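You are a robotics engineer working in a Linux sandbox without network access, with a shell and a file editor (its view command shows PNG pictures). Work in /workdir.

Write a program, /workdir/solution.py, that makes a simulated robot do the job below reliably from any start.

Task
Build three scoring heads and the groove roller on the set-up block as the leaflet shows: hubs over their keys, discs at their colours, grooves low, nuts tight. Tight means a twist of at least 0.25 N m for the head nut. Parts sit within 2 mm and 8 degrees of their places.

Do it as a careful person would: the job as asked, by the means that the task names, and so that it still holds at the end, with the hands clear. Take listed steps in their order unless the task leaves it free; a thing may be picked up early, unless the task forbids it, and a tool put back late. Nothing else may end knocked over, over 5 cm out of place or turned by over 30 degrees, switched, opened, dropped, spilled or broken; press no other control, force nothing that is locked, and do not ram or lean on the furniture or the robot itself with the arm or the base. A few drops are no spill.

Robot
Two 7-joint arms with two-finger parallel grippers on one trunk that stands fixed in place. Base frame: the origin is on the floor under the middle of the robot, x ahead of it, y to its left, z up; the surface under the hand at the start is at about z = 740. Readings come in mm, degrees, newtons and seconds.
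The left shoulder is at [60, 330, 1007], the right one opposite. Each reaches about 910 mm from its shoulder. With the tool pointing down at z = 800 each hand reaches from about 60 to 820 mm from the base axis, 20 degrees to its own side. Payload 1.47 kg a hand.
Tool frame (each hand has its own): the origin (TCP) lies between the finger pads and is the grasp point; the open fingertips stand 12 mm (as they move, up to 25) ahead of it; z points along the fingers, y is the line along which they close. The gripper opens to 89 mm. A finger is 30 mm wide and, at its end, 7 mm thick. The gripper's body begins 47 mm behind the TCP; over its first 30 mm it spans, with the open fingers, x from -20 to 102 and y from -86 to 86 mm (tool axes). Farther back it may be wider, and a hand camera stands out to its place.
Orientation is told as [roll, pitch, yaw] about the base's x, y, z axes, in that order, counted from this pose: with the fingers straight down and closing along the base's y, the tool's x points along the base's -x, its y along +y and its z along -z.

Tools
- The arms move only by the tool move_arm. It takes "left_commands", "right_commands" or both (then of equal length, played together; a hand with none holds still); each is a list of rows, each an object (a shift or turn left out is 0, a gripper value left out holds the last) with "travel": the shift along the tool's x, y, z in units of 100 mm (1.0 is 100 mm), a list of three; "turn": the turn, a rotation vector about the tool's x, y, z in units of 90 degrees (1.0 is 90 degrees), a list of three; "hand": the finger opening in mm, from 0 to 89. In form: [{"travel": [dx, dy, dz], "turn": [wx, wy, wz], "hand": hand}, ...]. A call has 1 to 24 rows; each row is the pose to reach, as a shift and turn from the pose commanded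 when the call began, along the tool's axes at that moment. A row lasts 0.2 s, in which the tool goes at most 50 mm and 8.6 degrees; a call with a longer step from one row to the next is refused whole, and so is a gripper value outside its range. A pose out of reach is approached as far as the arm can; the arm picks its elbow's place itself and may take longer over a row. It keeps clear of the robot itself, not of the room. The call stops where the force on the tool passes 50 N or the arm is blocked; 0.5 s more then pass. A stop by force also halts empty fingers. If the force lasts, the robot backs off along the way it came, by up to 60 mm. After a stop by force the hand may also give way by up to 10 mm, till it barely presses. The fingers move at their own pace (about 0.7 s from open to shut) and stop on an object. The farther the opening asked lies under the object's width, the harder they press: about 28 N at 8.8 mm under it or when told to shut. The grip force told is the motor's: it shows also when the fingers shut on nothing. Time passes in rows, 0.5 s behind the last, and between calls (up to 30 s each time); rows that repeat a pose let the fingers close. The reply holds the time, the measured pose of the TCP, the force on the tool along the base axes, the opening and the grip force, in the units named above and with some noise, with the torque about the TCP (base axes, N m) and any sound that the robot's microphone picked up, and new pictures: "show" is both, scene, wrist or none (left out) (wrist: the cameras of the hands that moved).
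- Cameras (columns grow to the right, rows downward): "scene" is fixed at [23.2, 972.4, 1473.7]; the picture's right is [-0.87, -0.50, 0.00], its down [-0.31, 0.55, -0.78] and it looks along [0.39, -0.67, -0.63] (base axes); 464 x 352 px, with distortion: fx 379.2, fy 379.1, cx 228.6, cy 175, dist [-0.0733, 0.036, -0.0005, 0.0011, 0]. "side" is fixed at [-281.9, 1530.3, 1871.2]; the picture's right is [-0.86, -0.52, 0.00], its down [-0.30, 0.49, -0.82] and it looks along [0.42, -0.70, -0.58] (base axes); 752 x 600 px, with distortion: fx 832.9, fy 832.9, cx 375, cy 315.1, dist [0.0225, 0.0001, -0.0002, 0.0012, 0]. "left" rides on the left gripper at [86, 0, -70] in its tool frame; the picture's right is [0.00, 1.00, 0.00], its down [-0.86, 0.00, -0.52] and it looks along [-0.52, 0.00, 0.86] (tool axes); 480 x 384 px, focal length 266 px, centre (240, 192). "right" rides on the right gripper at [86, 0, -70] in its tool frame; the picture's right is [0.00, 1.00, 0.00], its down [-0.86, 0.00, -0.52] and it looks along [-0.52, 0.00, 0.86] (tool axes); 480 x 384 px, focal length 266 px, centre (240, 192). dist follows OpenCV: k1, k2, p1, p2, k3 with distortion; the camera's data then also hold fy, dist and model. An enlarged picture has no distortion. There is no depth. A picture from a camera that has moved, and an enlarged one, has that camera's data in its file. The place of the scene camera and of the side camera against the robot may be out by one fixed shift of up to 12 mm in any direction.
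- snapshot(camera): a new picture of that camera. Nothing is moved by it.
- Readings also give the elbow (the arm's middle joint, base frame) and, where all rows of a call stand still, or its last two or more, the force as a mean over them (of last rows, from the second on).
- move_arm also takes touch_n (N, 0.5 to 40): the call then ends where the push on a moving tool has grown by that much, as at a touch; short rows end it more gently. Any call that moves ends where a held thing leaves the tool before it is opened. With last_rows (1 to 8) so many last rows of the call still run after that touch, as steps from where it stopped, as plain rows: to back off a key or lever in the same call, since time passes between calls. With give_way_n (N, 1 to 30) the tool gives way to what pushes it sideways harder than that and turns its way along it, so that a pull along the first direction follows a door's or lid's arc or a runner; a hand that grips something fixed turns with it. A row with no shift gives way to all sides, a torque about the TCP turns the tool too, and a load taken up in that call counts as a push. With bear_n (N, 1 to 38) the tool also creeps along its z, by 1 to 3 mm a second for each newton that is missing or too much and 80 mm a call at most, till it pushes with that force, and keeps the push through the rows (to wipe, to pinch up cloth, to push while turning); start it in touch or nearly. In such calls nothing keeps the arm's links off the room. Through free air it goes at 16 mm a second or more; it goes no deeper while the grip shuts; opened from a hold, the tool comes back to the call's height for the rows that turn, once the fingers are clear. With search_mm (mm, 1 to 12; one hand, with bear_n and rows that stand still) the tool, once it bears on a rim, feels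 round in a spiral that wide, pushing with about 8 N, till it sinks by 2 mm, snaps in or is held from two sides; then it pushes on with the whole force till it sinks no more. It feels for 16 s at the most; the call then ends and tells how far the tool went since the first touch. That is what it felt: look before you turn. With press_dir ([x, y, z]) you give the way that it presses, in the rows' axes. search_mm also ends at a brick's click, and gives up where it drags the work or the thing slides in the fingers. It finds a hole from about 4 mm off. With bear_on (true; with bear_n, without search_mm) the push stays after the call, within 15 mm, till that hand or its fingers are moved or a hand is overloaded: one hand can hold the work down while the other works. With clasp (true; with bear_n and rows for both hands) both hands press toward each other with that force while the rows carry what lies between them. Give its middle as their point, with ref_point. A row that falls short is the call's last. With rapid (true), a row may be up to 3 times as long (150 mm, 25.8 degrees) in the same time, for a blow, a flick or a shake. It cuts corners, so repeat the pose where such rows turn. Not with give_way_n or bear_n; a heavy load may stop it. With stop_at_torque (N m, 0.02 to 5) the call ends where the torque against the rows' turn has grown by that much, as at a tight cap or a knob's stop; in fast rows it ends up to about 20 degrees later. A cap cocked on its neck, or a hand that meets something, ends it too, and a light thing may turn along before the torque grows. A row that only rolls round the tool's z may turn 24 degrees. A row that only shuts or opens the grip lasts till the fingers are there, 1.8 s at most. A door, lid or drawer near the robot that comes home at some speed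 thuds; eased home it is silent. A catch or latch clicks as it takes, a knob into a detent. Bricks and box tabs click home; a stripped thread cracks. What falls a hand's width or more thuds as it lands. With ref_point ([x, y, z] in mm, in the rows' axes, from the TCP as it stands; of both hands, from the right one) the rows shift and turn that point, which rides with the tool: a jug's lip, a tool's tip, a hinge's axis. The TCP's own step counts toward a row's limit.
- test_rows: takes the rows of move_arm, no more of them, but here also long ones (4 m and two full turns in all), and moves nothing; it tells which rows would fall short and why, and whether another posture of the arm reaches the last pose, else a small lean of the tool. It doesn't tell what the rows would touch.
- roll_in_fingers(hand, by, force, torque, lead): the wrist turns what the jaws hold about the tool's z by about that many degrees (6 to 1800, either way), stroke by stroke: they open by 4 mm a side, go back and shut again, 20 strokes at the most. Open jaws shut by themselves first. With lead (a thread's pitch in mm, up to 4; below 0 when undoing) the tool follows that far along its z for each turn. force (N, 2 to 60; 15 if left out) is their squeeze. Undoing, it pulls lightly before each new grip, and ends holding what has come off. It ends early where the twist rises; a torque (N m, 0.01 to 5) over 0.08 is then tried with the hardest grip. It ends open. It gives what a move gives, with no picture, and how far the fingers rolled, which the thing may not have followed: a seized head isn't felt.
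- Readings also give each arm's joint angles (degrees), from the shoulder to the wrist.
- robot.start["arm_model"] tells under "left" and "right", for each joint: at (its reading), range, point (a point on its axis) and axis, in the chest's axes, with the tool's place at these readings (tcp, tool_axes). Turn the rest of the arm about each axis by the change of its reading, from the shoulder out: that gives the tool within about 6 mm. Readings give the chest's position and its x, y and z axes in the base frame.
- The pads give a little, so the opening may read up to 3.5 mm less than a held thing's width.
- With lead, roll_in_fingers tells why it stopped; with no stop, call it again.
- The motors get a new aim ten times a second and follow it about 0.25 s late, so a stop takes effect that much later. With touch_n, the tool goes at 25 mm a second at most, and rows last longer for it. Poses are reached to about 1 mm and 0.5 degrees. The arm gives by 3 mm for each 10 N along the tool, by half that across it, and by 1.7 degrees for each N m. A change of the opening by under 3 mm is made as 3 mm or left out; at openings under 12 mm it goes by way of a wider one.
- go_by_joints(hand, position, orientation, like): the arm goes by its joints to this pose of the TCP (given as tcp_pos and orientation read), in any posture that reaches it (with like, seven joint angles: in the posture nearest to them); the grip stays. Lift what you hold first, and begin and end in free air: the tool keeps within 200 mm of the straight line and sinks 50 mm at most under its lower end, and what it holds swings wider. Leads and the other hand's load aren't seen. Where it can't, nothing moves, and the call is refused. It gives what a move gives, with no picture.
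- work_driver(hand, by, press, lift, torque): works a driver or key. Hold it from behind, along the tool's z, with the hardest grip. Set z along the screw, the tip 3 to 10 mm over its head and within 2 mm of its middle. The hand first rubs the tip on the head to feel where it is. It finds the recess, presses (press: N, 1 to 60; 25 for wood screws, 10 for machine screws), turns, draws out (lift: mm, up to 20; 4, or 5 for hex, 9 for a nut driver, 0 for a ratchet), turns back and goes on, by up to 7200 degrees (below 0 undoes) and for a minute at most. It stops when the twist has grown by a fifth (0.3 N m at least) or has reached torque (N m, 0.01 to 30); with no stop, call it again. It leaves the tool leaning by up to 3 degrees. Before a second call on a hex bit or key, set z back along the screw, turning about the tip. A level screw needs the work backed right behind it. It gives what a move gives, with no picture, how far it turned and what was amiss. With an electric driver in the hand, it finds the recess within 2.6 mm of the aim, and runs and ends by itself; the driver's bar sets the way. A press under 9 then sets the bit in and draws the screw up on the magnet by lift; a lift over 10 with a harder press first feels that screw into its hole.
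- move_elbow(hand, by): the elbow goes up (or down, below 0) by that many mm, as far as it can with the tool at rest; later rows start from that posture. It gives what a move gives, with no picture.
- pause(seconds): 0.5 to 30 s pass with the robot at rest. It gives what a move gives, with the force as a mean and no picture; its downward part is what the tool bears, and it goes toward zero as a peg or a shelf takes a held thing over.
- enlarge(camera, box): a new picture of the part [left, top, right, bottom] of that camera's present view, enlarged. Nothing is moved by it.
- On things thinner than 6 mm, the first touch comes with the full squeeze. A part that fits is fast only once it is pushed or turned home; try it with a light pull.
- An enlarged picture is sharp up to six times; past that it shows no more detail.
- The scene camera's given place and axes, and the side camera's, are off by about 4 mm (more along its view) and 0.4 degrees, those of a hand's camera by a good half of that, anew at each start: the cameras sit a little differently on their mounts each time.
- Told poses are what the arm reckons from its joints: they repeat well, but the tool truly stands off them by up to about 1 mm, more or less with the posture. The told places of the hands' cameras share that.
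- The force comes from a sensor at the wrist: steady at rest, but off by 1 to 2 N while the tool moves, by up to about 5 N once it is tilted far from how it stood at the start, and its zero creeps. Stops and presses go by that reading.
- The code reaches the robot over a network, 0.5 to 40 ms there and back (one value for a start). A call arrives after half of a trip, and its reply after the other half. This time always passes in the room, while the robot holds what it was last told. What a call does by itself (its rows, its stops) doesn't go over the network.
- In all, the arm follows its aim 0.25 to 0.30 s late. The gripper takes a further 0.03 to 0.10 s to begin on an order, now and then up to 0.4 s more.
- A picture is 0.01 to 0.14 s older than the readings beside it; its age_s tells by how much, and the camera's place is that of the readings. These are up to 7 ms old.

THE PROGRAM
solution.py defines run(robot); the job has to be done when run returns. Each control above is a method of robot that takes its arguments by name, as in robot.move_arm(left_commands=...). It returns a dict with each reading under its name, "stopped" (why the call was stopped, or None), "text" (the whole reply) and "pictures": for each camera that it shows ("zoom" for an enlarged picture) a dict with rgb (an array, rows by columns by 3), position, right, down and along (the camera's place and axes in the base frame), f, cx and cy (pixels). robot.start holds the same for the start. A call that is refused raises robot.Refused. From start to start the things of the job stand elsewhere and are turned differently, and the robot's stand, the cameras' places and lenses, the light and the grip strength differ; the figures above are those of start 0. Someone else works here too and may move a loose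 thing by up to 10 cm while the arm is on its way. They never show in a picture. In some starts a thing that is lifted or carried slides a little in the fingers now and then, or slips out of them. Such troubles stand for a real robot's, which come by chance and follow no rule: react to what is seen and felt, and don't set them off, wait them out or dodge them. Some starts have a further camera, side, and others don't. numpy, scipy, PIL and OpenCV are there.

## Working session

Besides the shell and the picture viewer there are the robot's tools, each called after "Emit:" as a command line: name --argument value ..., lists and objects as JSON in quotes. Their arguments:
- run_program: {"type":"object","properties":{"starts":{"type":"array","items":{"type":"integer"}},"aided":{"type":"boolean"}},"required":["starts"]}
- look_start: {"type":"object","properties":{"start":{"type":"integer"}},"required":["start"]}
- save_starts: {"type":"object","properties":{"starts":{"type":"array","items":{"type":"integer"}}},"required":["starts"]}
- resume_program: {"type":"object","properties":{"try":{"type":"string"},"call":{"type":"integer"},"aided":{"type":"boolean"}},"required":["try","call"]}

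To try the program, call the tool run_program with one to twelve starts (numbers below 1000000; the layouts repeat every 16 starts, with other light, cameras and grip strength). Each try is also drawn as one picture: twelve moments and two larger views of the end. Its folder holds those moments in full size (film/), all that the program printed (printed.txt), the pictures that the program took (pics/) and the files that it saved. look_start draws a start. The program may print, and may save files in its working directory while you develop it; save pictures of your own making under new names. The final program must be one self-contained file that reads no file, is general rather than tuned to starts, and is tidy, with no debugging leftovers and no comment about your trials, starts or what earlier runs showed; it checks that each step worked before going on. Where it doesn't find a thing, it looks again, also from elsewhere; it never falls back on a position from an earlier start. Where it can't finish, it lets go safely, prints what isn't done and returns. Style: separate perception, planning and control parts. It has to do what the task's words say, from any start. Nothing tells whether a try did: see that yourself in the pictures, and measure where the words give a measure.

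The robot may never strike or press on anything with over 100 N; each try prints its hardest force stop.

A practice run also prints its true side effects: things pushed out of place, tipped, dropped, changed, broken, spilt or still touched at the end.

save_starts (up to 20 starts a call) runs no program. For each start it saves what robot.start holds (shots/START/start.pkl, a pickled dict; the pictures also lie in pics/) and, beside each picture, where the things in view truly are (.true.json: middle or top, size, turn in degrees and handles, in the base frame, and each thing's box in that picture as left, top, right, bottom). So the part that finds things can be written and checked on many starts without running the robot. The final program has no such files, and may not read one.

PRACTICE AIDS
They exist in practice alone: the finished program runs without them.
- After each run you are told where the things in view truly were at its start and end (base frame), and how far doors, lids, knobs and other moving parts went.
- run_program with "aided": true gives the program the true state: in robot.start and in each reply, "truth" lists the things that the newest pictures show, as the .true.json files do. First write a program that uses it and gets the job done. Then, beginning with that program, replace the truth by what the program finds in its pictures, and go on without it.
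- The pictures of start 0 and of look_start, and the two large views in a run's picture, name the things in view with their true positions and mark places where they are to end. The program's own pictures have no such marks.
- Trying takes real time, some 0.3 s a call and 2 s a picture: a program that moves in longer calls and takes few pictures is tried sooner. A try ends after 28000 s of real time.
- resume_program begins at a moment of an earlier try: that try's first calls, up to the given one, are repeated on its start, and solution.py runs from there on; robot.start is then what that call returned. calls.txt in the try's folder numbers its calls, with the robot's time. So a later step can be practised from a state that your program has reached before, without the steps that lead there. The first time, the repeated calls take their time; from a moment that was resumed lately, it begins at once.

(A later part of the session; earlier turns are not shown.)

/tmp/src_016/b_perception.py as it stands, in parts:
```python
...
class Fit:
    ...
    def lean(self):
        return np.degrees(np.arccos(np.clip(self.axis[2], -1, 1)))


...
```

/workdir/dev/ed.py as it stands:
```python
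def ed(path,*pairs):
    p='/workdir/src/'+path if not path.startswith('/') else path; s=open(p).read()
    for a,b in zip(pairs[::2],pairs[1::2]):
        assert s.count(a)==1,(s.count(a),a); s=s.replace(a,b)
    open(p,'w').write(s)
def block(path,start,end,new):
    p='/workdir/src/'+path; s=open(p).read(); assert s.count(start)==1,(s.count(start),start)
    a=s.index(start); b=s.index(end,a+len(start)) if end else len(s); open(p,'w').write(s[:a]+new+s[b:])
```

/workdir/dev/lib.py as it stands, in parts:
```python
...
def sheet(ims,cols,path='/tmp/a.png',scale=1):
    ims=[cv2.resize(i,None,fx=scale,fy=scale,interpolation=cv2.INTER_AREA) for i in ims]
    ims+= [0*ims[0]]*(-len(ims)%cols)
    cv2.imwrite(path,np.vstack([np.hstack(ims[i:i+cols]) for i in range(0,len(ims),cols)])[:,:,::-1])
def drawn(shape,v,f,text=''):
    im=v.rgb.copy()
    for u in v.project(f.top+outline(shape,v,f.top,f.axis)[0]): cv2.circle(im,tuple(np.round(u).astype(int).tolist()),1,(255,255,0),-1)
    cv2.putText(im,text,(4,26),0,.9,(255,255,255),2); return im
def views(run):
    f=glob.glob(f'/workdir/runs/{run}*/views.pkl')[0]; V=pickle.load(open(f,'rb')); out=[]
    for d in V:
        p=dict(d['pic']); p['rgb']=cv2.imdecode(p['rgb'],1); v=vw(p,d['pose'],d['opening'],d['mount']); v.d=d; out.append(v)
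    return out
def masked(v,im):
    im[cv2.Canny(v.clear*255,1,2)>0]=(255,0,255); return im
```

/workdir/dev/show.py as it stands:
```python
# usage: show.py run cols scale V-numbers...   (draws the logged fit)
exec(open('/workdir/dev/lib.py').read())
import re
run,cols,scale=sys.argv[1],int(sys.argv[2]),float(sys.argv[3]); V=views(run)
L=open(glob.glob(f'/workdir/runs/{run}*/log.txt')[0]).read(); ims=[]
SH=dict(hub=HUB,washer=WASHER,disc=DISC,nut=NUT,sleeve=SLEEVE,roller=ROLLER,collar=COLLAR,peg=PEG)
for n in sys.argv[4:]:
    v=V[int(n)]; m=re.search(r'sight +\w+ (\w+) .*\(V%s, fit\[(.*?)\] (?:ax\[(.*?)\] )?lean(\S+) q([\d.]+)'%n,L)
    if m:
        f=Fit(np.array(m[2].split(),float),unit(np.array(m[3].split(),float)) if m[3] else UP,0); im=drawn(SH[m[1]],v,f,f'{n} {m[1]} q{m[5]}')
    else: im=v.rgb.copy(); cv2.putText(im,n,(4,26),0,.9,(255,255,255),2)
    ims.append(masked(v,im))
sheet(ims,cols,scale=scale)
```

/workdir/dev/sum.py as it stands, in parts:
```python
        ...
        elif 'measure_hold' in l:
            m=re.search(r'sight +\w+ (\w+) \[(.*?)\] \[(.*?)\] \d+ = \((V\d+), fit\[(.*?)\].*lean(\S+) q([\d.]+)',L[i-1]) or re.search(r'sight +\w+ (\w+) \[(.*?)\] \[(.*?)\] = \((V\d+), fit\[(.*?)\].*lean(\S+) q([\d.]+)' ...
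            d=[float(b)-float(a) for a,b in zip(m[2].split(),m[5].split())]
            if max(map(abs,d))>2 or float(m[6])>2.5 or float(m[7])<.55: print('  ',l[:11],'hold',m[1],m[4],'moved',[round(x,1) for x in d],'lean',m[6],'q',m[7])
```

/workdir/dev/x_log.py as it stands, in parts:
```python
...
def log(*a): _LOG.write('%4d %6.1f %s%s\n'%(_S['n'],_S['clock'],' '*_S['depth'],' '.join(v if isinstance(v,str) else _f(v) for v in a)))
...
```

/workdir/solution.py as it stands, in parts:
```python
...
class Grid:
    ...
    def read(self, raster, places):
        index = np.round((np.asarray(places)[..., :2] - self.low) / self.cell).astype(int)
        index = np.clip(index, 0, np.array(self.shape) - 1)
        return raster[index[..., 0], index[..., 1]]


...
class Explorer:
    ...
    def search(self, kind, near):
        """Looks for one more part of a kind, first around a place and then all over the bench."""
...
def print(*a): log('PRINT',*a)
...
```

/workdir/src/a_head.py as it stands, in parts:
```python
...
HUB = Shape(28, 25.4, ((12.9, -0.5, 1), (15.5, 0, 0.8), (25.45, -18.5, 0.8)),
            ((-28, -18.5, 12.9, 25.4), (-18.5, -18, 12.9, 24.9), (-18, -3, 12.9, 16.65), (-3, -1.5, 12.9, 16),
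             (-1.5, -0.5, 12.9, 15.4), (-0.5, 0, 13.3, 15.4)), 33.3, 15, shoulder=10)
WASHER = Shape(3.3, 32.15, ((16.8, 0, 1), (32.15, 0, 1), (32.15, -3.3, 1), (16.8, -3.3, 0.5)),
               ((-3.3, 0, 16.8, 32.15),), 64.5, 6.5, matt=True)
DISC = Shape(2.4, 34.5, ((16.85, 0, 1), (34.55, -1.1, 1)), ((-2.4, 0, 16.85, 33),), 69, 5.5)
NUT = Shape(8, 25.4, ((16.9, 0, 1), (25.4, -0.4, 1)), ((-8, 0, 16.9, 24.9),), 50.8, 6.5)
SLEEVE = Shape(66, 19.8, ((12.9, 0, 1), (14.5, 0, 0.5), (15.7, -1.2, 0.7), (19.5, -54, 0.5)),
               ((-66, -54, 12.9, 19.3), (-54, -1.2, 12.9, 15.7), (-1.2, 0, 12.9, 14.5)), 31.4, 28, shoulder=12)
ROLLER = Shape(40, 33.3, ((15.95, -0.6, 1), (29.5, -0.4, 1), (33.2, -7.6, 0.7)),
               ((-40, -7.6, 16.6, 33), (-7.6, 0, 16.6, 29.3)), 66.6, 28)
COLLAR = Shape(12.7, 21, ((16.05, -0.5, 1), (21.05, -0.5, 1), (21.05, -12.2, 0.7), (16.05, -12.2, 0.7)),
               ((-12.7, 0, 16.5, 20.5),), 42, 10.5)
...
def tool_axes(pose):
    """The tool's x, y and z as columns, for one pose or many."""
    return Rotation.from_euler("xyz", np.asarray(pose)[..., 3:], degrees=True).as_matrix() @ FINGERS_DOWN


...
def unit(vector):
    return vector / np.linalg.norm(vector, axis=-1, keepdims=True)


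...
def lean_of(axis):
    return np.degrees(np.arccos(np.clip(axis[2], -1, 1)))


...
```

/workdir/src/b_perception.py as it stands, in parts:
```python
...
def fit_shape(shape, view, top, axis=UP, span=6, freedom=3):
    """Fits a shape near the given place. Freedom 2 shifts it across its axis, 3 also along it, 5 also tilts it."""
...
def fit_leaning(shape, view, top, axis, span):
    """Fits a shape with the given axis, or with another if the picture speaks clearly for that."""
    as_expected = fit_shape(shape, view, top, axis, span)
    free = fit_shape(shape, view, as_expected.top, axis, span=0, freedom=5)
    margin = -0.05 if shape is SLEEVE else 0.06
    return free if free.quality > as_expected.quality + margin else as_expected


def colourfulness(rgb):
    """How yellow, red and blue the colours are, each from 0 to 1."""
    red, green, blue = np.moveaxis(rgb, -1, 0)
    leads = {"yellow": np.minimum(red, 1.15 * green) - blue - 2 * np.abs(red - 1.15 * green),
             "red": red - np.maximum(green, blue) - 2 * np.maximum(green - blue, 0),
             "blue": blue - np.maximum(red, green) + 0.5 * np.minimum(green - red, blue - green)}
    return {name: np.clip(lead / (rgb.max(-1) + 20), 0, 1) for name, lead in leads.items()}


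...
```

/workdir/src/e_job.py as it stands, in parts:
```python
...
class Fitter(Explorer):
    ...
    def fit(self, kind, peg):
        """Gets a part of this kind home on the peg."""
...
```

View /workdir/runs/017_start22/film.png

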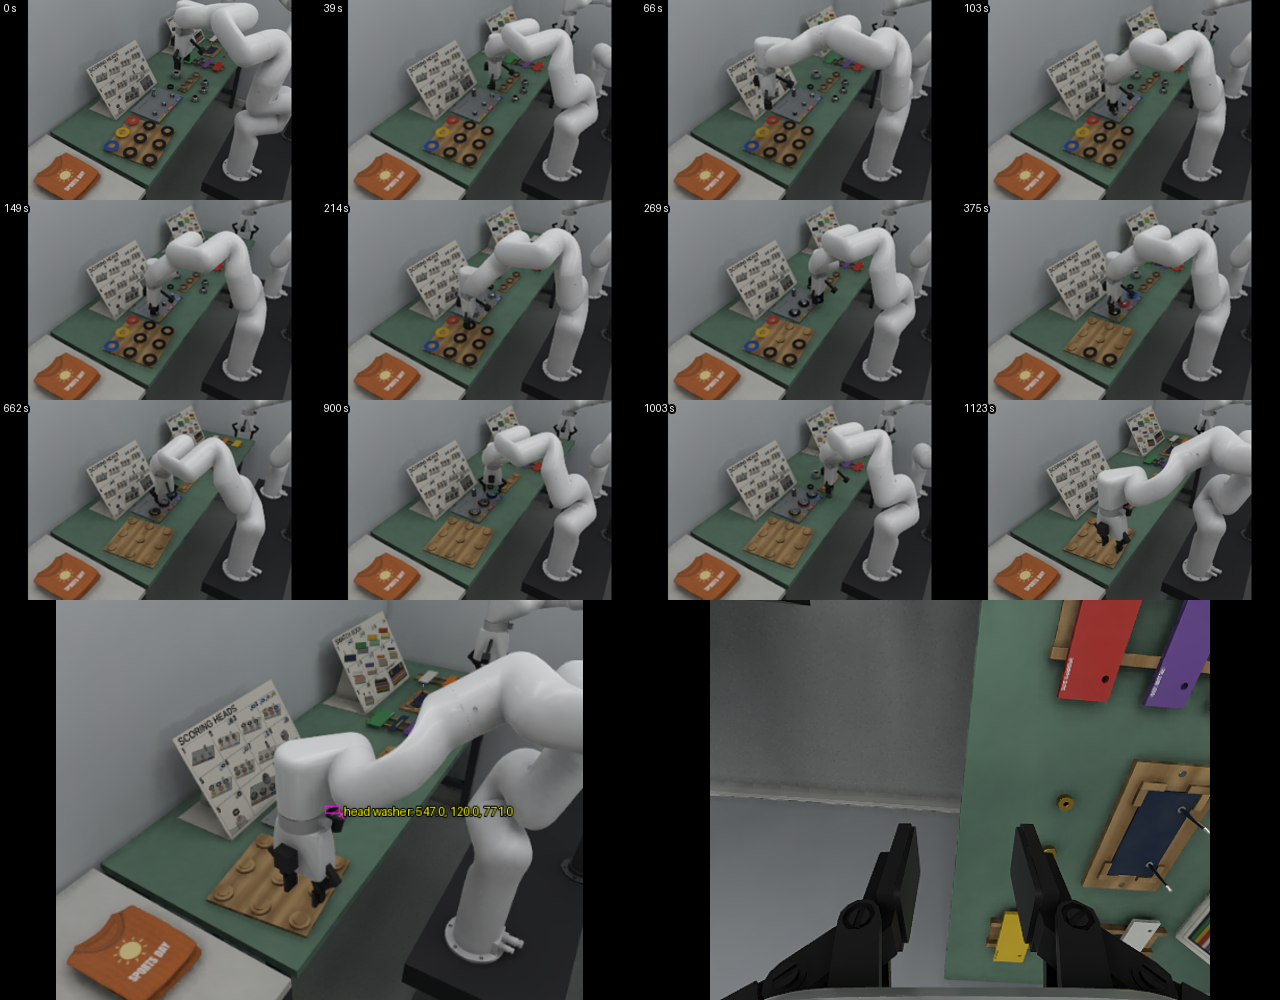

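```bash
cd /workdir && python3 - <<'E'
s=open('dev/sum.py').read()
a=s.index("            m=re.search(r'sight"); b=s.index("            d=[float")
s=s[:a]+"""            m=re.search(r'sight +\\w+ (\\w+) \\[(.*?)\\] \\[(.*?)\\].*= \\((V\\d+), fit\\[(.*?)\\].*lean(\\S+) q([\\d.]+)',L[i-1])
            if not m: print('  ',l[:150]); continue
"""+s[b:]
open('dev/sum.py','w').write(s)
E
python3 dev/sum.py 017; cp solution.py /tmp/sol_017.py; grep -h "roll_in" runs/017*/log.txt | cut -c18-140 | sed 's/the twist at the wrist rose to the torque asked for/OK/; s/ *~roll_in_fingers fingers rolled://' | tr '\n' ';'
```

```text
== 017_start16  448  998.3  fits 18
     86  107.8   measure_hold  left = True hold[-0.5 -0.1 10.3] ax[0.002 0.000 -1.000]
    106  142.1   measure_hold  left = True hold[0.2 0.1 10.0] ax[0.002 0.000 -1.000]
    125  176.0   measure_hold  left = True hold[0.9 0.1 10.6] ax[0.000 -0.000 -1.000]
    222  306.0 hold disc V82 moved [0.7, 0.3, 5.4] lean 3.7 q 0.96
== 017_start19  483 1085.1  fits 18
     84  113.7   measure_hold  left = True hold[-0.0 -0.4 10.1] ax[0.002 0.000 -1.000]
    103  145.0   measure_hold  left = True hold[-1.1 -0.6 10.2] ax[0.003 0.000 -1.000]
    125  181.7   measure_hold  left = True hold[-0.5 -0.3 9.8] ax[-0.012 0.005 -1.000]
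    391  915.7 hold sleeve V126 moved [-2.1, -0.5, -0.8] lean 1.0 q 0.67
== 017_start20  597 1242.1  fits 18
     82  103.4   measure_hold  left = True hold[-0.2 -0.4 10.5] ax[0.002 -0.000 -1.000]
    103  139.8   measure_hold  left = True hold[1.5 -0.4 10.5] ax[0.002 -0.000 -1.000]
    122  171.3   measure_hold  left = True hold[2.9 0.3 13.5] ax[-0.257 -0.000 -0.966]
    284  403.4 hold washer V101 moved [0.3, -1.2, 0.1] lean 0.3 q 0.53
    301  422.7 SLIP left nut from 595.2 -93.3 788.9 at 544.5 -77.6 795.8 dt 2.0
    301 422.7 PRINT Nut for the yellow peg: the left hand did not arrive (stopped in row 7 (left hand): the held thing left the tool; the commanded pose is now the measured 
    305 428.8 note nut[561.1 -83.6 755.8] V107 fit[561.1 -83.6 755.8] ax[-0.471 0.160 0.868] lean29.8 q0.96 = None 
    367  651.6 SLIP left nut from 521.8 -56.8 772.5 at 504.3 -20.2 780.2 dt 2.0
    367 651.6 PRINT Nut for the red peg: the left hand did not arrive (stopped in row 7 (left hand): the held thing left the tool; the commanded pose is now the measured one
    371 657.7 note nut[514.3 -42.1 745.6] V128 fit[514.3 -42.1 745.6] ax[-0.012 0.004 1.000] lean0.7 q0.84 = None 
    536 1122.4 hold roller V168 moved [3.8, 0.1, -1.2] lean 6.8 q 0.71
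== 017_start22  533 1123.4  fits 18
     82  100.9   measure_hold  left = True hold[5.8 -0.0 8.9] ax[-0.009 -0.036 -0.999]
     90  109.2   measure_hold  left = True hold[7.1 0.3 8.0] ax[-0.009 -0.036 -0.999]
     98  117.3 hold hub V49 moved [0.6, -0.5, -0.8] lean 0.3 q 0.32
    98 117.3 PRINT Hub for the yellow peg: the hub does not go on the yellow peg
    98 117.3 >put_aside left
    100  121.6     measure_hold  left = True hold[0.2 0.9 11.8] ax[-0.050 -0.008 -0.999]
    116  140.6   measure_hold  left = True hold[-0.3 0.5 10.1] ax[0.005 0.000 -1.000]
    135  170.3   measure_hold  left = True hold[0.3 0.6 10.0] ax[0.003 -0.000 -1.000]
    154  200.0   measure_hold  left = True hold[0.2 0.5 11.8] ax[-0.002 0.000 -1.000]
    429 917.0 PRINT Sleeve for the tall peg: the sleeve is not where it should be
    435 931.4 note sleeve[741.0 -118.9 805.6] V141 fit[741.0 -118.9 805.6] ax[0.003 0.003 1.000] lean0.2 q0.75 = None 
    470 1011.3 hold sleeve V150 moved [0.0, 0.7, -3.3] lean 0.3 q 0.73
    490 1047.0 hold roller V155 moved [3.3, 0.9, 1.3] lean 0.9 q 0.71
roll_in_fingers fingers rolled: 1030.0 | strokes: 7;roll_in_fingers fingers rolled: 427.0 | strokes: 5 | stopped: OK;roll_in_fingers fingers rolled: 1030.0 | strokes: 7;roll_in_fingers fingers rolled: 421.0 | strokes: 5 | stopped: OK;roll_in_fingers fingers rolled: 1030.0 | strokes: 7;roll_in_fingers fingers rolled: 421.0 | strokes: 5 | stopped: OK;roll_in_fingers fingers rolled: 990.0 | strokes: 7;roll_in_fingers fingers rolled: 180.0 | strokes: 2 | stopped: the grip shut on nothing;roll_in_fingers fingers rolled: 289.0 | strokes: 5 | stopped: OK;roll_in_fingers fingers rolled: 1030.0 | strokes: 7;roll_in_fingers fingers rolled: 417.0 | strokes: 5 | stopped: OK;roll_in_fingers fingers rolled: 1030.0 | strokes: 7;roll_in_fingers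 fingers rolled: 417.0 | strokes: 5 | stopped: OK;roll_in_fingers fingers rolled: 1020.0 | strokes: 7;roll_in_fingers fingers rolled: 420.0 | strokes: 5 | stopped: OK;roll_in_fingers fingers rolled: 1020.0 | strokes: 7;roll_in_fingers fingers rolled: 0.0 | strokes: 0 | stopped: the grip shut on nothing;roll_in_fingers fingers rolled: 444.0 | strokes: 5 | stopped: OK;roll_in_fingers fingers rolled: 1020.0 | strokes: 7;roll_in_fingers fingers rolled: 0.0 | strokes: 0 | stopped: the jaws are shut, and hold nothing;roll_in_fingers fingers rolled: 434.0 | strokes: 5 | stopped: OK;roll_in_fingers fingers rolled: 1030.0 | strokes: 7;roll_in_fingers fingers rolled: 426.0 | strokes: 5 | stopped: OK;roll_in_fingers fingers rolled: 1030.0 | strokes: 7;roll_in_fingers fingers rolled: 419.0 | strokes: 5 | stopped: OK;roll_in_fingers fingers rolled: 1020.0 | strokes: 7;roll_in_fingers fingers rolled: 444.0 | strokes: 5 | stopped: OK;
```

```bash
cd /workdir && grep -h -B5 -A16 "on nothing\|hold nothing" runs/017*/log.txt | grep -vE "note|set_opening|TOUCH" | cut -c1-190 | sed -n '1,50p'; sed -n '/ 78 /,/ 101 /p' runs/017_start22/log.txt | grep -E "sight|keyway|lower" | cut -c1-200
```

```text
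 320  466.8   settle left [496.9 313.0 808.7 0.4 0.6 112.8] = None miss[-0.252 0.060 -0.037 0.165 0.295 -0.362]
 321  468.4   lower left 6.96 1.50 5 = 1.76 pose[497.0 313.3 803.5 0.4 0.9 112.4] F[0.500 -0.700 0.000] M0.00 open50.7
 321  468.4  >tighten  left yellow-peg
 322  533.1     ~roll_in_fingers fingers rolled: 990.0 | strokes: 7
 323  562.1     ~roll_in_fingers fingers rolled: 180.0 | strokes: 2 | stopped: the grip shut on nothing
 323  562.1  >let_go  left [497.0 312.8 781.3]
 326  565.1   sight  left nut [497.0 312.8 781.3] [0.000 0.000 1.000] 4 = (V108, fit[496.2 312.8 782.0] lean0.0 q0.78) 
 326  565.1  plan_carry   nut[496.2 312.8 782.0] ([497.0 312.8 781.3]) (0) yellow-peg = carry c0.0 nut[496.2 312.8 782.0] hold[0.0 0.0 16.3] ax[0.000 0.000 -1.000] yaw113 -> [497.0 312.8 781
 329  569.2  sight  left nut [496.2 312.8 782.0] [0.000 0.000 1.000] 12 = (V110, fit[496.5 313.8 781.8] lean0.0 q0.83) 
 330  570.6  settle left [496.5 313.8 814.6 0.0 0.0 112.8] = None miss[0.214 -0.368 0.020 -0.100 0.200 0.338]
 331  572.4  lower left 16.52 3 4 = 0.12 pose[497.0 313.4 798.2 -0.1 0.2 113.1] F[0.500 -0.900 0.300] M0.01 open62.3
 332  572.4  sight  left nut [496.5 313.8 781.8] [0.000 0.000 1.000] 4 = (V111, fit[496.5 313.6 782.0] lean0.0 q0.74) 
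 332  572.4  >tighten  left yellow-peg
 333  608.5     ~roll_in_fingers fingers rolled: 289.0 | strokes: 5 | stopped: the twist at the wrist rose to the torque asked for
 333  608.5  >let_go  left [497.0 312.8 781.3]
 336  611.0   sight  left nut [497.0 312.8 781.3] [0.000 0.000 1.000] 4 = (V112, fit[496.6 312.6 781.0] lean0.0 q0.80) 
--
 388  689.1   settle left [597.0 118.7 808.9 0.3 0.9 93.5] = None miss[-0.209 -0.628 0.344 -0.091 -0.028 0.083]
 389  690.8   lower left 7.34 1.50 5 = 2.64 pose[597.1 117.8 804.5 0.0 0.9 93.6] F[0.000 0.100 -0.100] M-0.02 open50.3
 389  690.8  >tighten  left red-peg
 390  754.9     ~roll_in_fingers fingers rolled: 1020.0 | strokes: 7
 391  756.8     ~roll_in_fingers fingers rolled: 0.0 | strokes: 0 | stopped: the grip shut on nothing
 391  756.8  >let_go  left [596.5 119.0 780.7]
 394  759.6   sight  left nut [596.5 119.0 780.7] [0.000 0.000 1.000] 4 = (V133, fit[596.5 118.9 782.6] lean0.0 q0.71) 
 394  759.6  plan_carry   nut[596.5 118.9 782.6] ([596.5 119.0 780.7]) (0) red-peg = carry c0.0 nut[596.5 118.9 782.6] hold[0.0 0.0 16.3] ax[0.000 0.000 -1.000] yaw94 -> [596.5 119.0 780.7] 
 395  760.8    ~move_elbow left hand out of reach, approached as far as the arm can: row 1
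 398  765.3  sight  left nut [596.5 118.9 782.6] [0.000 0.000 1.000] 12 = (V135, fit[596.7 119.6 781.8] lean0.0 q0.80) 
 399  766.6  settle left [596.7 119.6 814.6 0.0 0.0 93.5] = None miss[0.480 -0.261 -0.137 0.100 -0.100 0.083]
 400  768.3  lower left 16.36 3 4 = -0.74 pose[597.0 119.3 797.4 0.1 -0.2 93.6] F[0.300 0.200 -0.600] M-0.01 open63.2
 401  768.3  sight  left nut [596.7 119.6 781.8] [0.000 0.000 1.000] 4 = (V136, fit[596.6 120.1 781.4] ax[-0.002 -0.013 1.000] lean0.8 q0.83) 
 401  768.3  >tighten  left red-peg
 402  804.8     ~roll_in_fingers fingers rolled: 444.0 | strokes: 5 | stopped: the twist at the wrist rose to the torque asked for
 402  804.8  >let_go  left [596.5 119.0 780.7]
--
 440  865.8   measure_hold  left = True hold[-2.0 0.5 17.7] ax[0.017 -0.008 -1.000]
 441  866.7   settle left [596.8 23.5 809.3 -0.4 1.0 85.4] = None miss[0.032 -0.191 0.102 0.148 0.225 -0.187]
 442  868.2   lower left 7.10 1.50 5 = 0.90 pose[596.4 23.2 803.2 -0.1 1.1 85.2] F[0.100 0.900 0.300] M-0.01 open50.3
 442  868.2  >tighten  left blue-peg
 443  930.9     ~roll_in_fingers fingers rolled: 1020.0 | strokes: 7
 444  933.5     ~roll_in_fingers fingers rolled: 0.0 | strokes: 0 | stopped: the jaws are shut, and hold nothing
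 444  933.5  >let_go  left [596.6 25.2 780.6]
 447  936.3   sight  left nut [596.6 25.2 780.6] [0.000 0.000 1.000] 4 = (V147, fit[596.3 25.1 782.9] lean0.0 q0.73) 
 447  936.3  plan_carry   nut[596.3 25.1 782.9] ([596.6 25.2 780.6]) (0) blue-peg = carry c0.0 nut[596.3 25.1 782.9] hold[0.0 0.0 16.3] ax[0.000 0.000 -1.000] yaw85 -> [596.6 25.2 780.6] yaw
 448  937.7    ~move_elbow left hand out of reach, approached as far as the arm can: row 1
 451  942.2  sight  left nut [596.3 25.1 782.9] [0.000 0.000 1.000] 12 = (V149, fit[596.5 25.6 781.5] lean0.0 q0.82) 
 455  946.2  settle left [596.5 25.6 814.3 0.0 0.0 85.4] = None miss[0.445 -0.732 0.213 0.300 -0.200 -0.087]
 456  947.9  lower left 16.71 3 4 = -0.19 pose[596.5 25.3 797.6 0.3 -0.2 85.3] F[0.200 0.300 -0.800] M0.00 open62.4
 457  947.9  sight  left nut [596.5 25.6 781.5] [0.000 0.000 1.000] 4 = (V150, fit[596.5 26.4 781.7] ax[-0.001 -0.013 1.000] lean0.7 q0.81) 
 457  947.9  >tighten  left blue-peg
 458  985.6     ~roll_in_fingers fingers rolled: 434.0 | strokes: 5 | stopped: the twist at the wrist rose to the torque asked for
  79   92.1   lower left -8 4 20 = -0.70 pose[425.1 -27.3 784.8 0.0 -0.2 130.8] F[0.0 0.1 -1.7] M0.01 open32.9
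  82  100.9   sight  left hub [547.9 213.3 815.6] [-0.002 0.003 1.000] = (V47, fit[542.7 212.4 816.3] ax[0.009 -0.032 0.999] lean1.9 q0.50) 
  82  100.9   keyway_direction V47 fit[542.7 212.4 816.3] ax[0.009 -0.032 0.999] lean1.9 q0.50 = ([-1.000 -0.007 0.009], 0.33) 
  87  106.4   lower left 28.85 1.50 5 = 26.25 pose[553.2 216.4 814.5 -2.0 -0.5 9.6] F[0.7 1.6 -0.4] M0.00 open32.9
  88  107.9   lower left 26.23 1.50 10 = 24.93 pose[553.2 216.4 813.2 -2.0 -0.6 9.2] F[-1.6 2.6 0.8] M-0.01 open32.9
  90  109.2   sight  left hub [547.1 212.9 812.1] [-0.002 0.002 1.000] = (V48, fit[545.6 213.1 813.0] ax[-0.002 0.002 1.000] lean0.2 q0.46) 
  90  109.2   keyway_direction V48 fit[545.6 213.1 813.0] ax[-0.002 0.002 1.000] lean0.2 q0.46 = ([-1.000 -0.025 -0.002], 0.74) 
  95  114.5   lower left 29.77 1.50 5 = 27.07 pose[553.4 215.8 814.4 -2.1 -0.1 7.7] F[-0.9 0.6 -1.6] M0.01 open32.9
  96  116.2   lower left 27.08 1.50 10 = 25.38 pose[554.1 216.0 812.7 -1.8 -0.2 7.8] F[-1.0 1.3 -0.7] M-0.01 open32.9
  98  117.3   sight  left hub [547.3 214.0 813.3] [0.004 -0.002 1.000] = (V49, fit[547.9 213.5 812.5] ax[0.004 -0.002 1.000] lean0.3 q0.32) 
 100  121.6     sight  left hub [446.9 207.6 777.3] [0.001 0.004 1.000] = (V50, fit[453.7 209.0 773.6] ax[0.038 0.038 0.999] lean3.1 q0.69) 
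 100  121.6     keyway_direction V50 fit[453.7 209.0 773.6] ax[0.038 0.038 0.999] lean3.1 q0.69 = ([-0.999 -0.030 0.039], 2.32) 
```

```bash
cd /workdir && sed -i 's/ (?:ax/ (?:ax/' dev/show.py && python3 dev/show.py 017_start22 2 1.2 47 48 49 50
```

```text
(no output)
```

View /tmp/a.png

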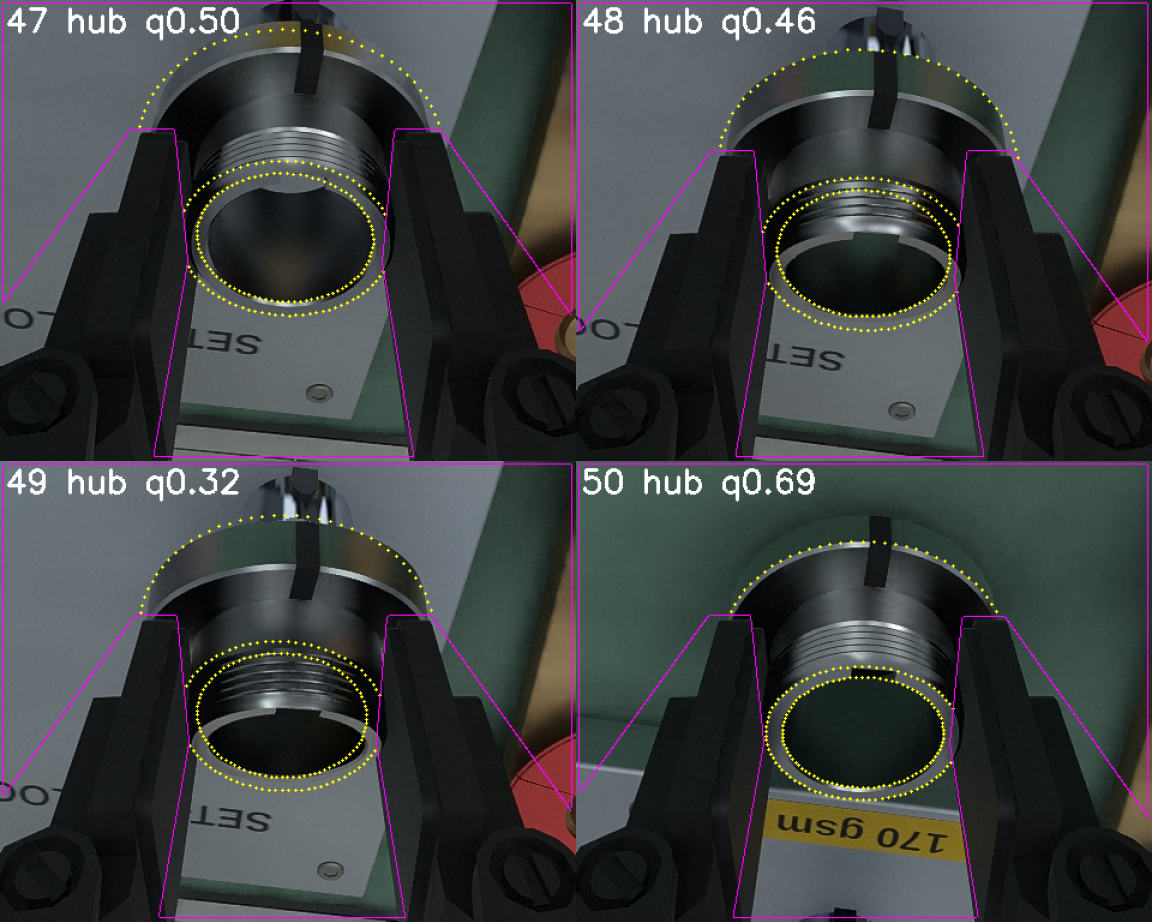

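```bash
cd /workdir && cat > /tmp/e5.py <<'E'
exec(open('/workdir/dev/ed.py').read())
ed('b_perception.py','def colourfulness(rgb):','''def fit_held(shape, view, top, axis, hinge):
    """Fits a shape that may have slid between the pads, or swung about the line along which they close."""
    as_expected = fit_leaning(shape, view, top, axis, 3)
    pivot = top - axis * min(shape.grip_depth, shape.height) / 2
    turns = Rotation.from_rotvec(np.outer(np.arange(-30, 31, 6), hinge), degrees=True)
    fits = [fit_shape(shape, view, pivot + turn.apply(top - pivot) + rise * axis, turn.apply(axis), 10, freedom=5)
            for turn in turns for rise in (-6, 0, 6)]
    plausible = [fit for fit in fits if abs((fit.top - top) @ hinge) < 3 and abs((fit.axis - axis) @ hinge) < 0.1]
    best = max(plausible, key=lambda fit: fit.quality, default=as_expected)
    return best if best.quality > as_expected.quality + 0.06 else as_expected


def colourfulness(rgb):''')
E
python3 /tmp/e5.py; cat > /tmp/t10.py <<'E'
exec(open('/workdir/dev/lib.py').read())
import re,time
SH=dict(hub=HUB,washer=WASHER,disc=DISC,nut=NUT,sleeve=SLEEVE,roller=ROLLER,collar=COLLAR)
for run in sys.argv[1:]:
    V=views(run); L=open(glob.glob(f'runs/{run}*/log.txt')[0]).read().split('\n'); t=time.time(); n=0
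    for i,l in enumerate(L):
        if 'measure_hold' in l:
            s=[x for x in L[i-2:i] if 'sight' in x][-1]
            m=re.search(r'sight +\w+ (\w+) \[(.*?)\] \[(.*?)\].*= \(V(\d+), fit\[(.*?)\].*lean(\S+) q([\d.]+)',s)
            v=V[int(m[4])]; top=np.array(m[2].split(),float); ax=unit(np.array(m[3].split(),float)); A=tool_axes(v.d['pose'])
            f=fit_held(SH[m[1]],v,top,ax,A[:,1]); n+=1
            d=np.linalg.norm(f.top-np.array(m[5].split(),float))
            if d>.4 or f.quality<.62: print(run,m[4],m[1],'old q',m[7],'lean',m[6],'new q%.2f lean%.1f'%(f.quality,lean_of(f.axis)),'moved',((f.top-top)@A).round(1),'diff%.1f'%d)
    print((time.time()-t)/n)
E
python3 /tmp/t10.py 017_start22 017_start20
```

```text
017_start22 47 hub old q 0.50 lean 1.9 new q0.75 lean0.2 moved [-0.5  0.8  4.2] diff7.6
017_start22 48 hub old q 0.46 lean 0.2 new q0.80 lean16.3 moved [-8.1  0.7  4. ] diff10.8
017_start22 49 hub old q 0.32 lean 0.3 new q0.79 lean21.0 moved [-10.3   0.2   4.7] diff10.5
017_start22 50 hub old q 0.69 lean 3.1 new q0.82 lean3.2 moved [-7.2  0.6  4. ] diff0.4
017_start22 80 washer old q 0.69 lean 0.1 new q0.73 lean0.8 moved [ 0.7  0.5 -0.1] diff0.6
017_start22 105 washer old q 0.62 lean 0.1 new q0.62 lean0.1 moved [ 0.7  0.3 -0.2] diff0.0
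017_start22 150 sleeve old q 0.73 lean 0.3 new q0.82 lean0.8 moved [-0.8  0.6  4. ] diff1.0
017_start22 155 roller old q 0.71 lean 0.9 new q0.82 lean0.3 moved [-0.8  0.7 -2. ] diff3.1
017_start22 156 roller old q 0.70 lean 1.3 new q0.65 lean0.8 moved [-0.6  0.1  2.1] diff2.9
0.9470529372875507
017_start20 91 washer old q 0.56 lean 0.2 new q0.56 lean0.2 moved [-0.4 -0.5  0.2] diff0.0
017_start20 96 washer old q 0.60 lean 0.5 new q0.60 lean0.5 moved [ 0.9 -0.6  0.6] diff0.0
017_start20 101 washer old q 0.53 lean 0.3 new q0.53 lean0.3 moved [-0.4 -1.2 -0.1] diff0.1
017_start20 155 sleeve old q 0.65 lean 0.5 new q0.77 lean26.5 moved [-12.4  -1.2   0.1] diff11.0
017_start20 167 roller old q 0.64 lean 0.4 new q0.70 lean0.7 moved [ 0.2  0.2 -0. ] diff0.4
017_start20 169 roller old q 0.64 lean 0.3 new q0.77 lean1.3 moved [-0.7 -0.5  3.2] diff1.6
0.87587453700878
```

```bash
cd /workdir && cat > /tmp/t11.py <<'E'
exec(open('/workdir/dev/lib.py').read())
import re
SH=dict(hub=HUB,washer=WASHER,disc=DISC,nut=NUT,sleeve=SLEEVE,roller=ROLLER,collar=COLLAR); ims=[]; C={}
for a in sys.argv[1:]:
    run,no=a.split(':'); V=C.setdefault(run,None) or views(run); C[run]=V; L=open(glob.glob(f'runs/{run}*/log.txt')[0]).read()
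    m=re.search(r'sight +\w+ (\w+) \[(.*?)\] \[(.*?)\].*= \(V(%s), fit'%no,L)
    v=V[int(m[4])]; top=np.array(m[2].split(),float); ax=unit(np.array(m[3].split(),float)); A=tool_axes(v.d['pose'])
    f=fit_held(SH[m[1]],v,top,ax,A[:,1]); ims.append(masked(v,drawn(SH[m[1]],v,f,f'{no} q{f.quality:.2f} l{lean_of(f.axis):.1f}')))
sheet(ims,3,scale=1)
E
python3 /tmp/t11.py 017_start22:150 017_start22:155 017_start22:156 017_start20:155 017_start20:168 017_start20:169
```

```text
(no output)
```

View /tmp/a.png

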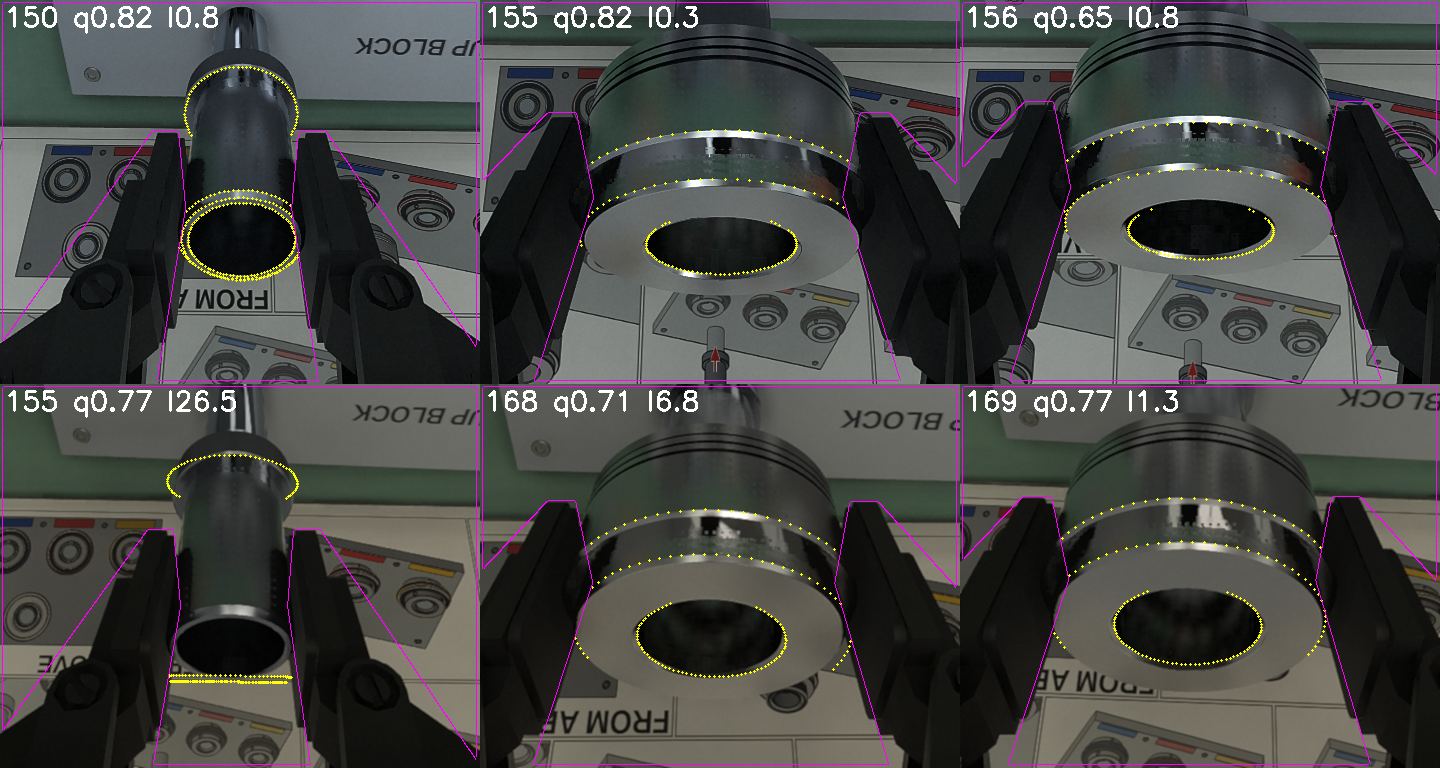

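```bash
cd /workdir; wc -l src/*.py dev/*.py; cat build.sh; cat src/a_head.py
```

```text
   174 src/a_head.py
   369 src/b_perception.py
   441 src/c_planning.py
   111 src/d_control.py
   446 src/e_job.py
    42 dev/base.py
     8 dev/ed.py
    36 dev/exp.py
    88 dev/fit0.py
    42 dev/kin0.py
    35 dev/lib.py
    39 dev/meas.py
     8 dev/mont.py
    26 dev/ortho.py
    13 dev/show.py
    16 dev/sum.py
    12 dev/x_bundle.py
    31 dev/x_gather.py
    66 dev/x_log.py
  2003 total
#!/bin/bash
cd /workdir; cat src/[a-y]_*.py "$@" > solution.py; python3 -B -c "compile(open('solution.py').read(),'s','exec')"
"""Builds three scoring heads and the groove roller on the set-up block.

The hand cameras find the block and the parts by their circular edges. The left arm fits
the parts in the leaflet's order; the right arm brings it what lies out of its reach.

Lengths are in mm, angles in degrees, forces in N, all in the robot's base frame.
A pose is [x, y, z, roll, pitch, yaw]; its yaw is not wrapped, as it follows the wrist joint.
"""

import itertools
from dataclasses import dataclass, field

import cv2
import numpy as np
from scipy.ndimage import minimum_filter1d, uniform_filter1d
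from scipy.optimize import least_squares
from scipy.sparse.csgraph import dijkstra
from scipy.spatial.transform import Rotation

UP = np.array([0.0, 0.0, 1.0])


class Setback(Exception):
    """A step did not work out; it may be tried again after a fresh look."""


class Impasse(Exception):
    """The job cannot be carried on."""


# ======================================================================================
# The things of the job and the gripper
# ======================================================================================

@dataclass(frozen=True)
class Shape:
    """A turned part. Heights are counted from its top face, upward."""

    height: float
    radius: float
    edges: tuple            # circles that show in a picture: (radius, height, weight)
    solids: tuple           # tubes that hide what is behind them: (low, high, inner, outer)
    grip_width: float = 0   # its diameter where the fingers hold it
    grip_depth: float = 0   # how far under its top the fingertips go
    matt: bool = False      # so dull that only its silhouette shows
    shoulder: float = 0     # how far over its foot the parts that go on it rest

    @property
    def approach_opening(self):
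        return self.grip_width + 12

    @property
    def extent(self):
        """The radius of a close-up that holds all of it."""
        return max(self.radius, self.height / 1.6)

    @property
    def thin(self):
        """So thin that it swings between the pads at the least push."""
        return self.height < 5

    def rims(self, axis):
        """Points around its tubes' ends, from its top, when its axis points this way."""
        rings = [outer * heading(np.arange(0, 360, 20)) + height * UP
                 for low, high, _, outer in self.solids for height in (low, high)]
        return np.concatenate(rings) @ frame_about(axis).T


PEG = Shape(25, 12.7, ((10.7, 0, 1), (12.7, -2, 1)), ((-25, -2, 0, 12.7), (-2, 0, 0, 10.7)))
HUB = Shape(28, 25.4, ((12.9, -0.5, 1), (15.5, 0, 0.8), (25.45, -18.5, 0.8)),
            ((-28, -18.5, 12.9, 25.4), (-18.5, -18, 12.9, 24.9), (-18, -3, 12.9, 16.65), (-3, -1.5, 12.9, 16),
             (-1.5, -0.5, 12.9, 15.4), (-0.5, 0, 13.3, 15.4)), 33.3, 15, shoulder=10)
WASHER = Shape(3.3, 32.15, ((16.8, 0, 1), (32.15, 0, 1), (32.15, -3.3, 1), (16.8, -3.3, 0.5)),
               ((-3.3, 0, 16.8, 32.15),), 64.5, 6.5, matt=True)
DISC = Shape(2.4, 34.5, ((16.85, 0, 1), (34.55, -1.1, 1)), ((-2.4, 0, 16.85, 33),), 69, 5.5)
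NUT = Shape(8, 25.4, ((16.9, 0, 1), (25.4, -0.4, 1)), ((-8, 0, 16.9, 24.9),), 50.8, 6.5)
SLEEVE = Shape(66, 19.8, ((12.9, 0, 1), (14.5, 0, 0.5), (15.7, -1.2, 0.7), (19.5, -54, 0.5)),
               ((-66, -54, 12.9, 19.3), (-54, -1.2, 12.9, 15.7), (-1.2, 0, 12.9, 14.5)), 31.4, 28, shoulder=12)
ROLLER = Shape(40, 33.3, ((15.95, -0.6, 1), (29.5, -0.4, 1), (33.2, -7.6, 0.7)),
               ((-40, -7.6, 16.6, 33), (-7.6, 0, 16.6, 29.3)), 66.6, 28)
COLLAR = Shape(12.7, 21, ((16.05, -0.5, 1), (21.05, -0.5, 1), (21.05, -12.2, 0.7), (16.05, -12.2, 0.7)),
               ((-12.7, 0, 16.5, 20.5),), 42, 10.5)


@dataclass(frozen=True)
class Kind:
    name: str
    shape: Shape
    count: int
    raised: bool = False    # laid out on a wooden boss, not on the bare bench
    colour: str = None

    def laid_out_top(self, bench_z):
        return bench_z + BOSS_HEIGHT * self.raised + self.shape.height


COLOURS = ("yellow", "red", "blue")
KINDS = {kind.name: kind for kind in (
    Kind("hub", HUB, 3),
    Kind("washer", WASHER, 6, raised=True),
    *(Kind(f"{colour} disc", DISC, 1, raised=True, colour=colour) for colour in COLOURS),
    Kind("nut", NUT, 3, raised=True),
    Kind("sleeve", SLEEVE, 1),
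    Kind("roller", ROLLER, 1),
    Kind("collar", COLLAR, 1),
)}

NOMINAL_BENCH_Z = 740
BOSS_HEIGHT = 17
BOSS_RADIUS = 22
BLOCK_HEIGHT = 14
PEG_SPACING = 94
LABEL_SPACING = 98
LABEL_TO_PEG = 42
SHORT_PEG, TALL_PEG = 25, 52
TALL_PEG_PLACE = (94, -47)      # behind and left of the middle peg

FINGERS_DOWN = np.diag([-1.0, 1.0, -1.0])
FULL_OPENING = 89
PAD_HALF_WIDTH = 14.5
CAMERA_PLACE = np.array([86.0, 0.0, -70.0])
CAMERA_AXES = np.array([[0, 1, 0], [-0.856, 0, -0.517], [-0.517, 0, 0.856]])


def tool_axes(pose):
    """The tool's x, y and z as columns, for one pose or many."""
    return Rotation.from_euler("xyz", np.asarray(pose)[..., 3:], degrees=True).as_matrix() @ FINGERS_DOWN


def tip_reach(opening):
    """How far the fingertips stand ahead of the TCP."""
    return np.interp(opening, [15, 32, 42, 51, 65, 69, 75, 89], [25.5, 24.9, 24.1, 22.8, 19.9, 19, 17.3, 12.2])


def finger_corners(opening):
    """The corners of both fingers in the tool frame: [finger, tip or root, corner, xyz]."""
    inner = opening / 2
    tip = [(x, y, tip_reach(opening)) for x in (-PAD_HALF_WIDTH, PAD_HALF_WIDTH) for y in (inner + 1, inner + 8)]
    root = [(x, y, -47) for x in (-PAD_HALF_WIDTH, PAD_HALF_WIDTH) for y in (inner + 2, inner + 26)]
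    return np.array([tip, root]) * np.array([[1, 1, 1], [1, -1, 1]])[:, None, None]


def unit(vector):
    return vector / np.linalg.norm(vector, axis=-1, keepdims=True)


def heading(angle):
    """The level unit vector at this angle from the base's x."""
    angle = np.radians(angle)
    return np.stack([np.cos(angle), np.sin(angle), np.zeros_like(angle)], -1)


def direction_of(vector):
    return np.degrees(np.arctan2(vector[..., 1], vector[..., 0]))


def wrap(angle):
    return (angle + 180) % 360 - 180


def apart(a, b):
    """The level distance between places."""
    return np.linalg.norm(np.asarray(a)[..., :2] - np.asarray(b)[..., :2], axis=-1)


def lean_of(axis):
    return np.degrees(np.arccos(np.clip(axis[2], -1, 1)))


def frame_about(axis):
    """The base's axes, as columns, after the shortest turn that lays z along the given axis."""
    return Rotation.from_rotvec(lean_of(axis) * heading(direction_of(axis) + 90), degrees=True).as_matrix()
```

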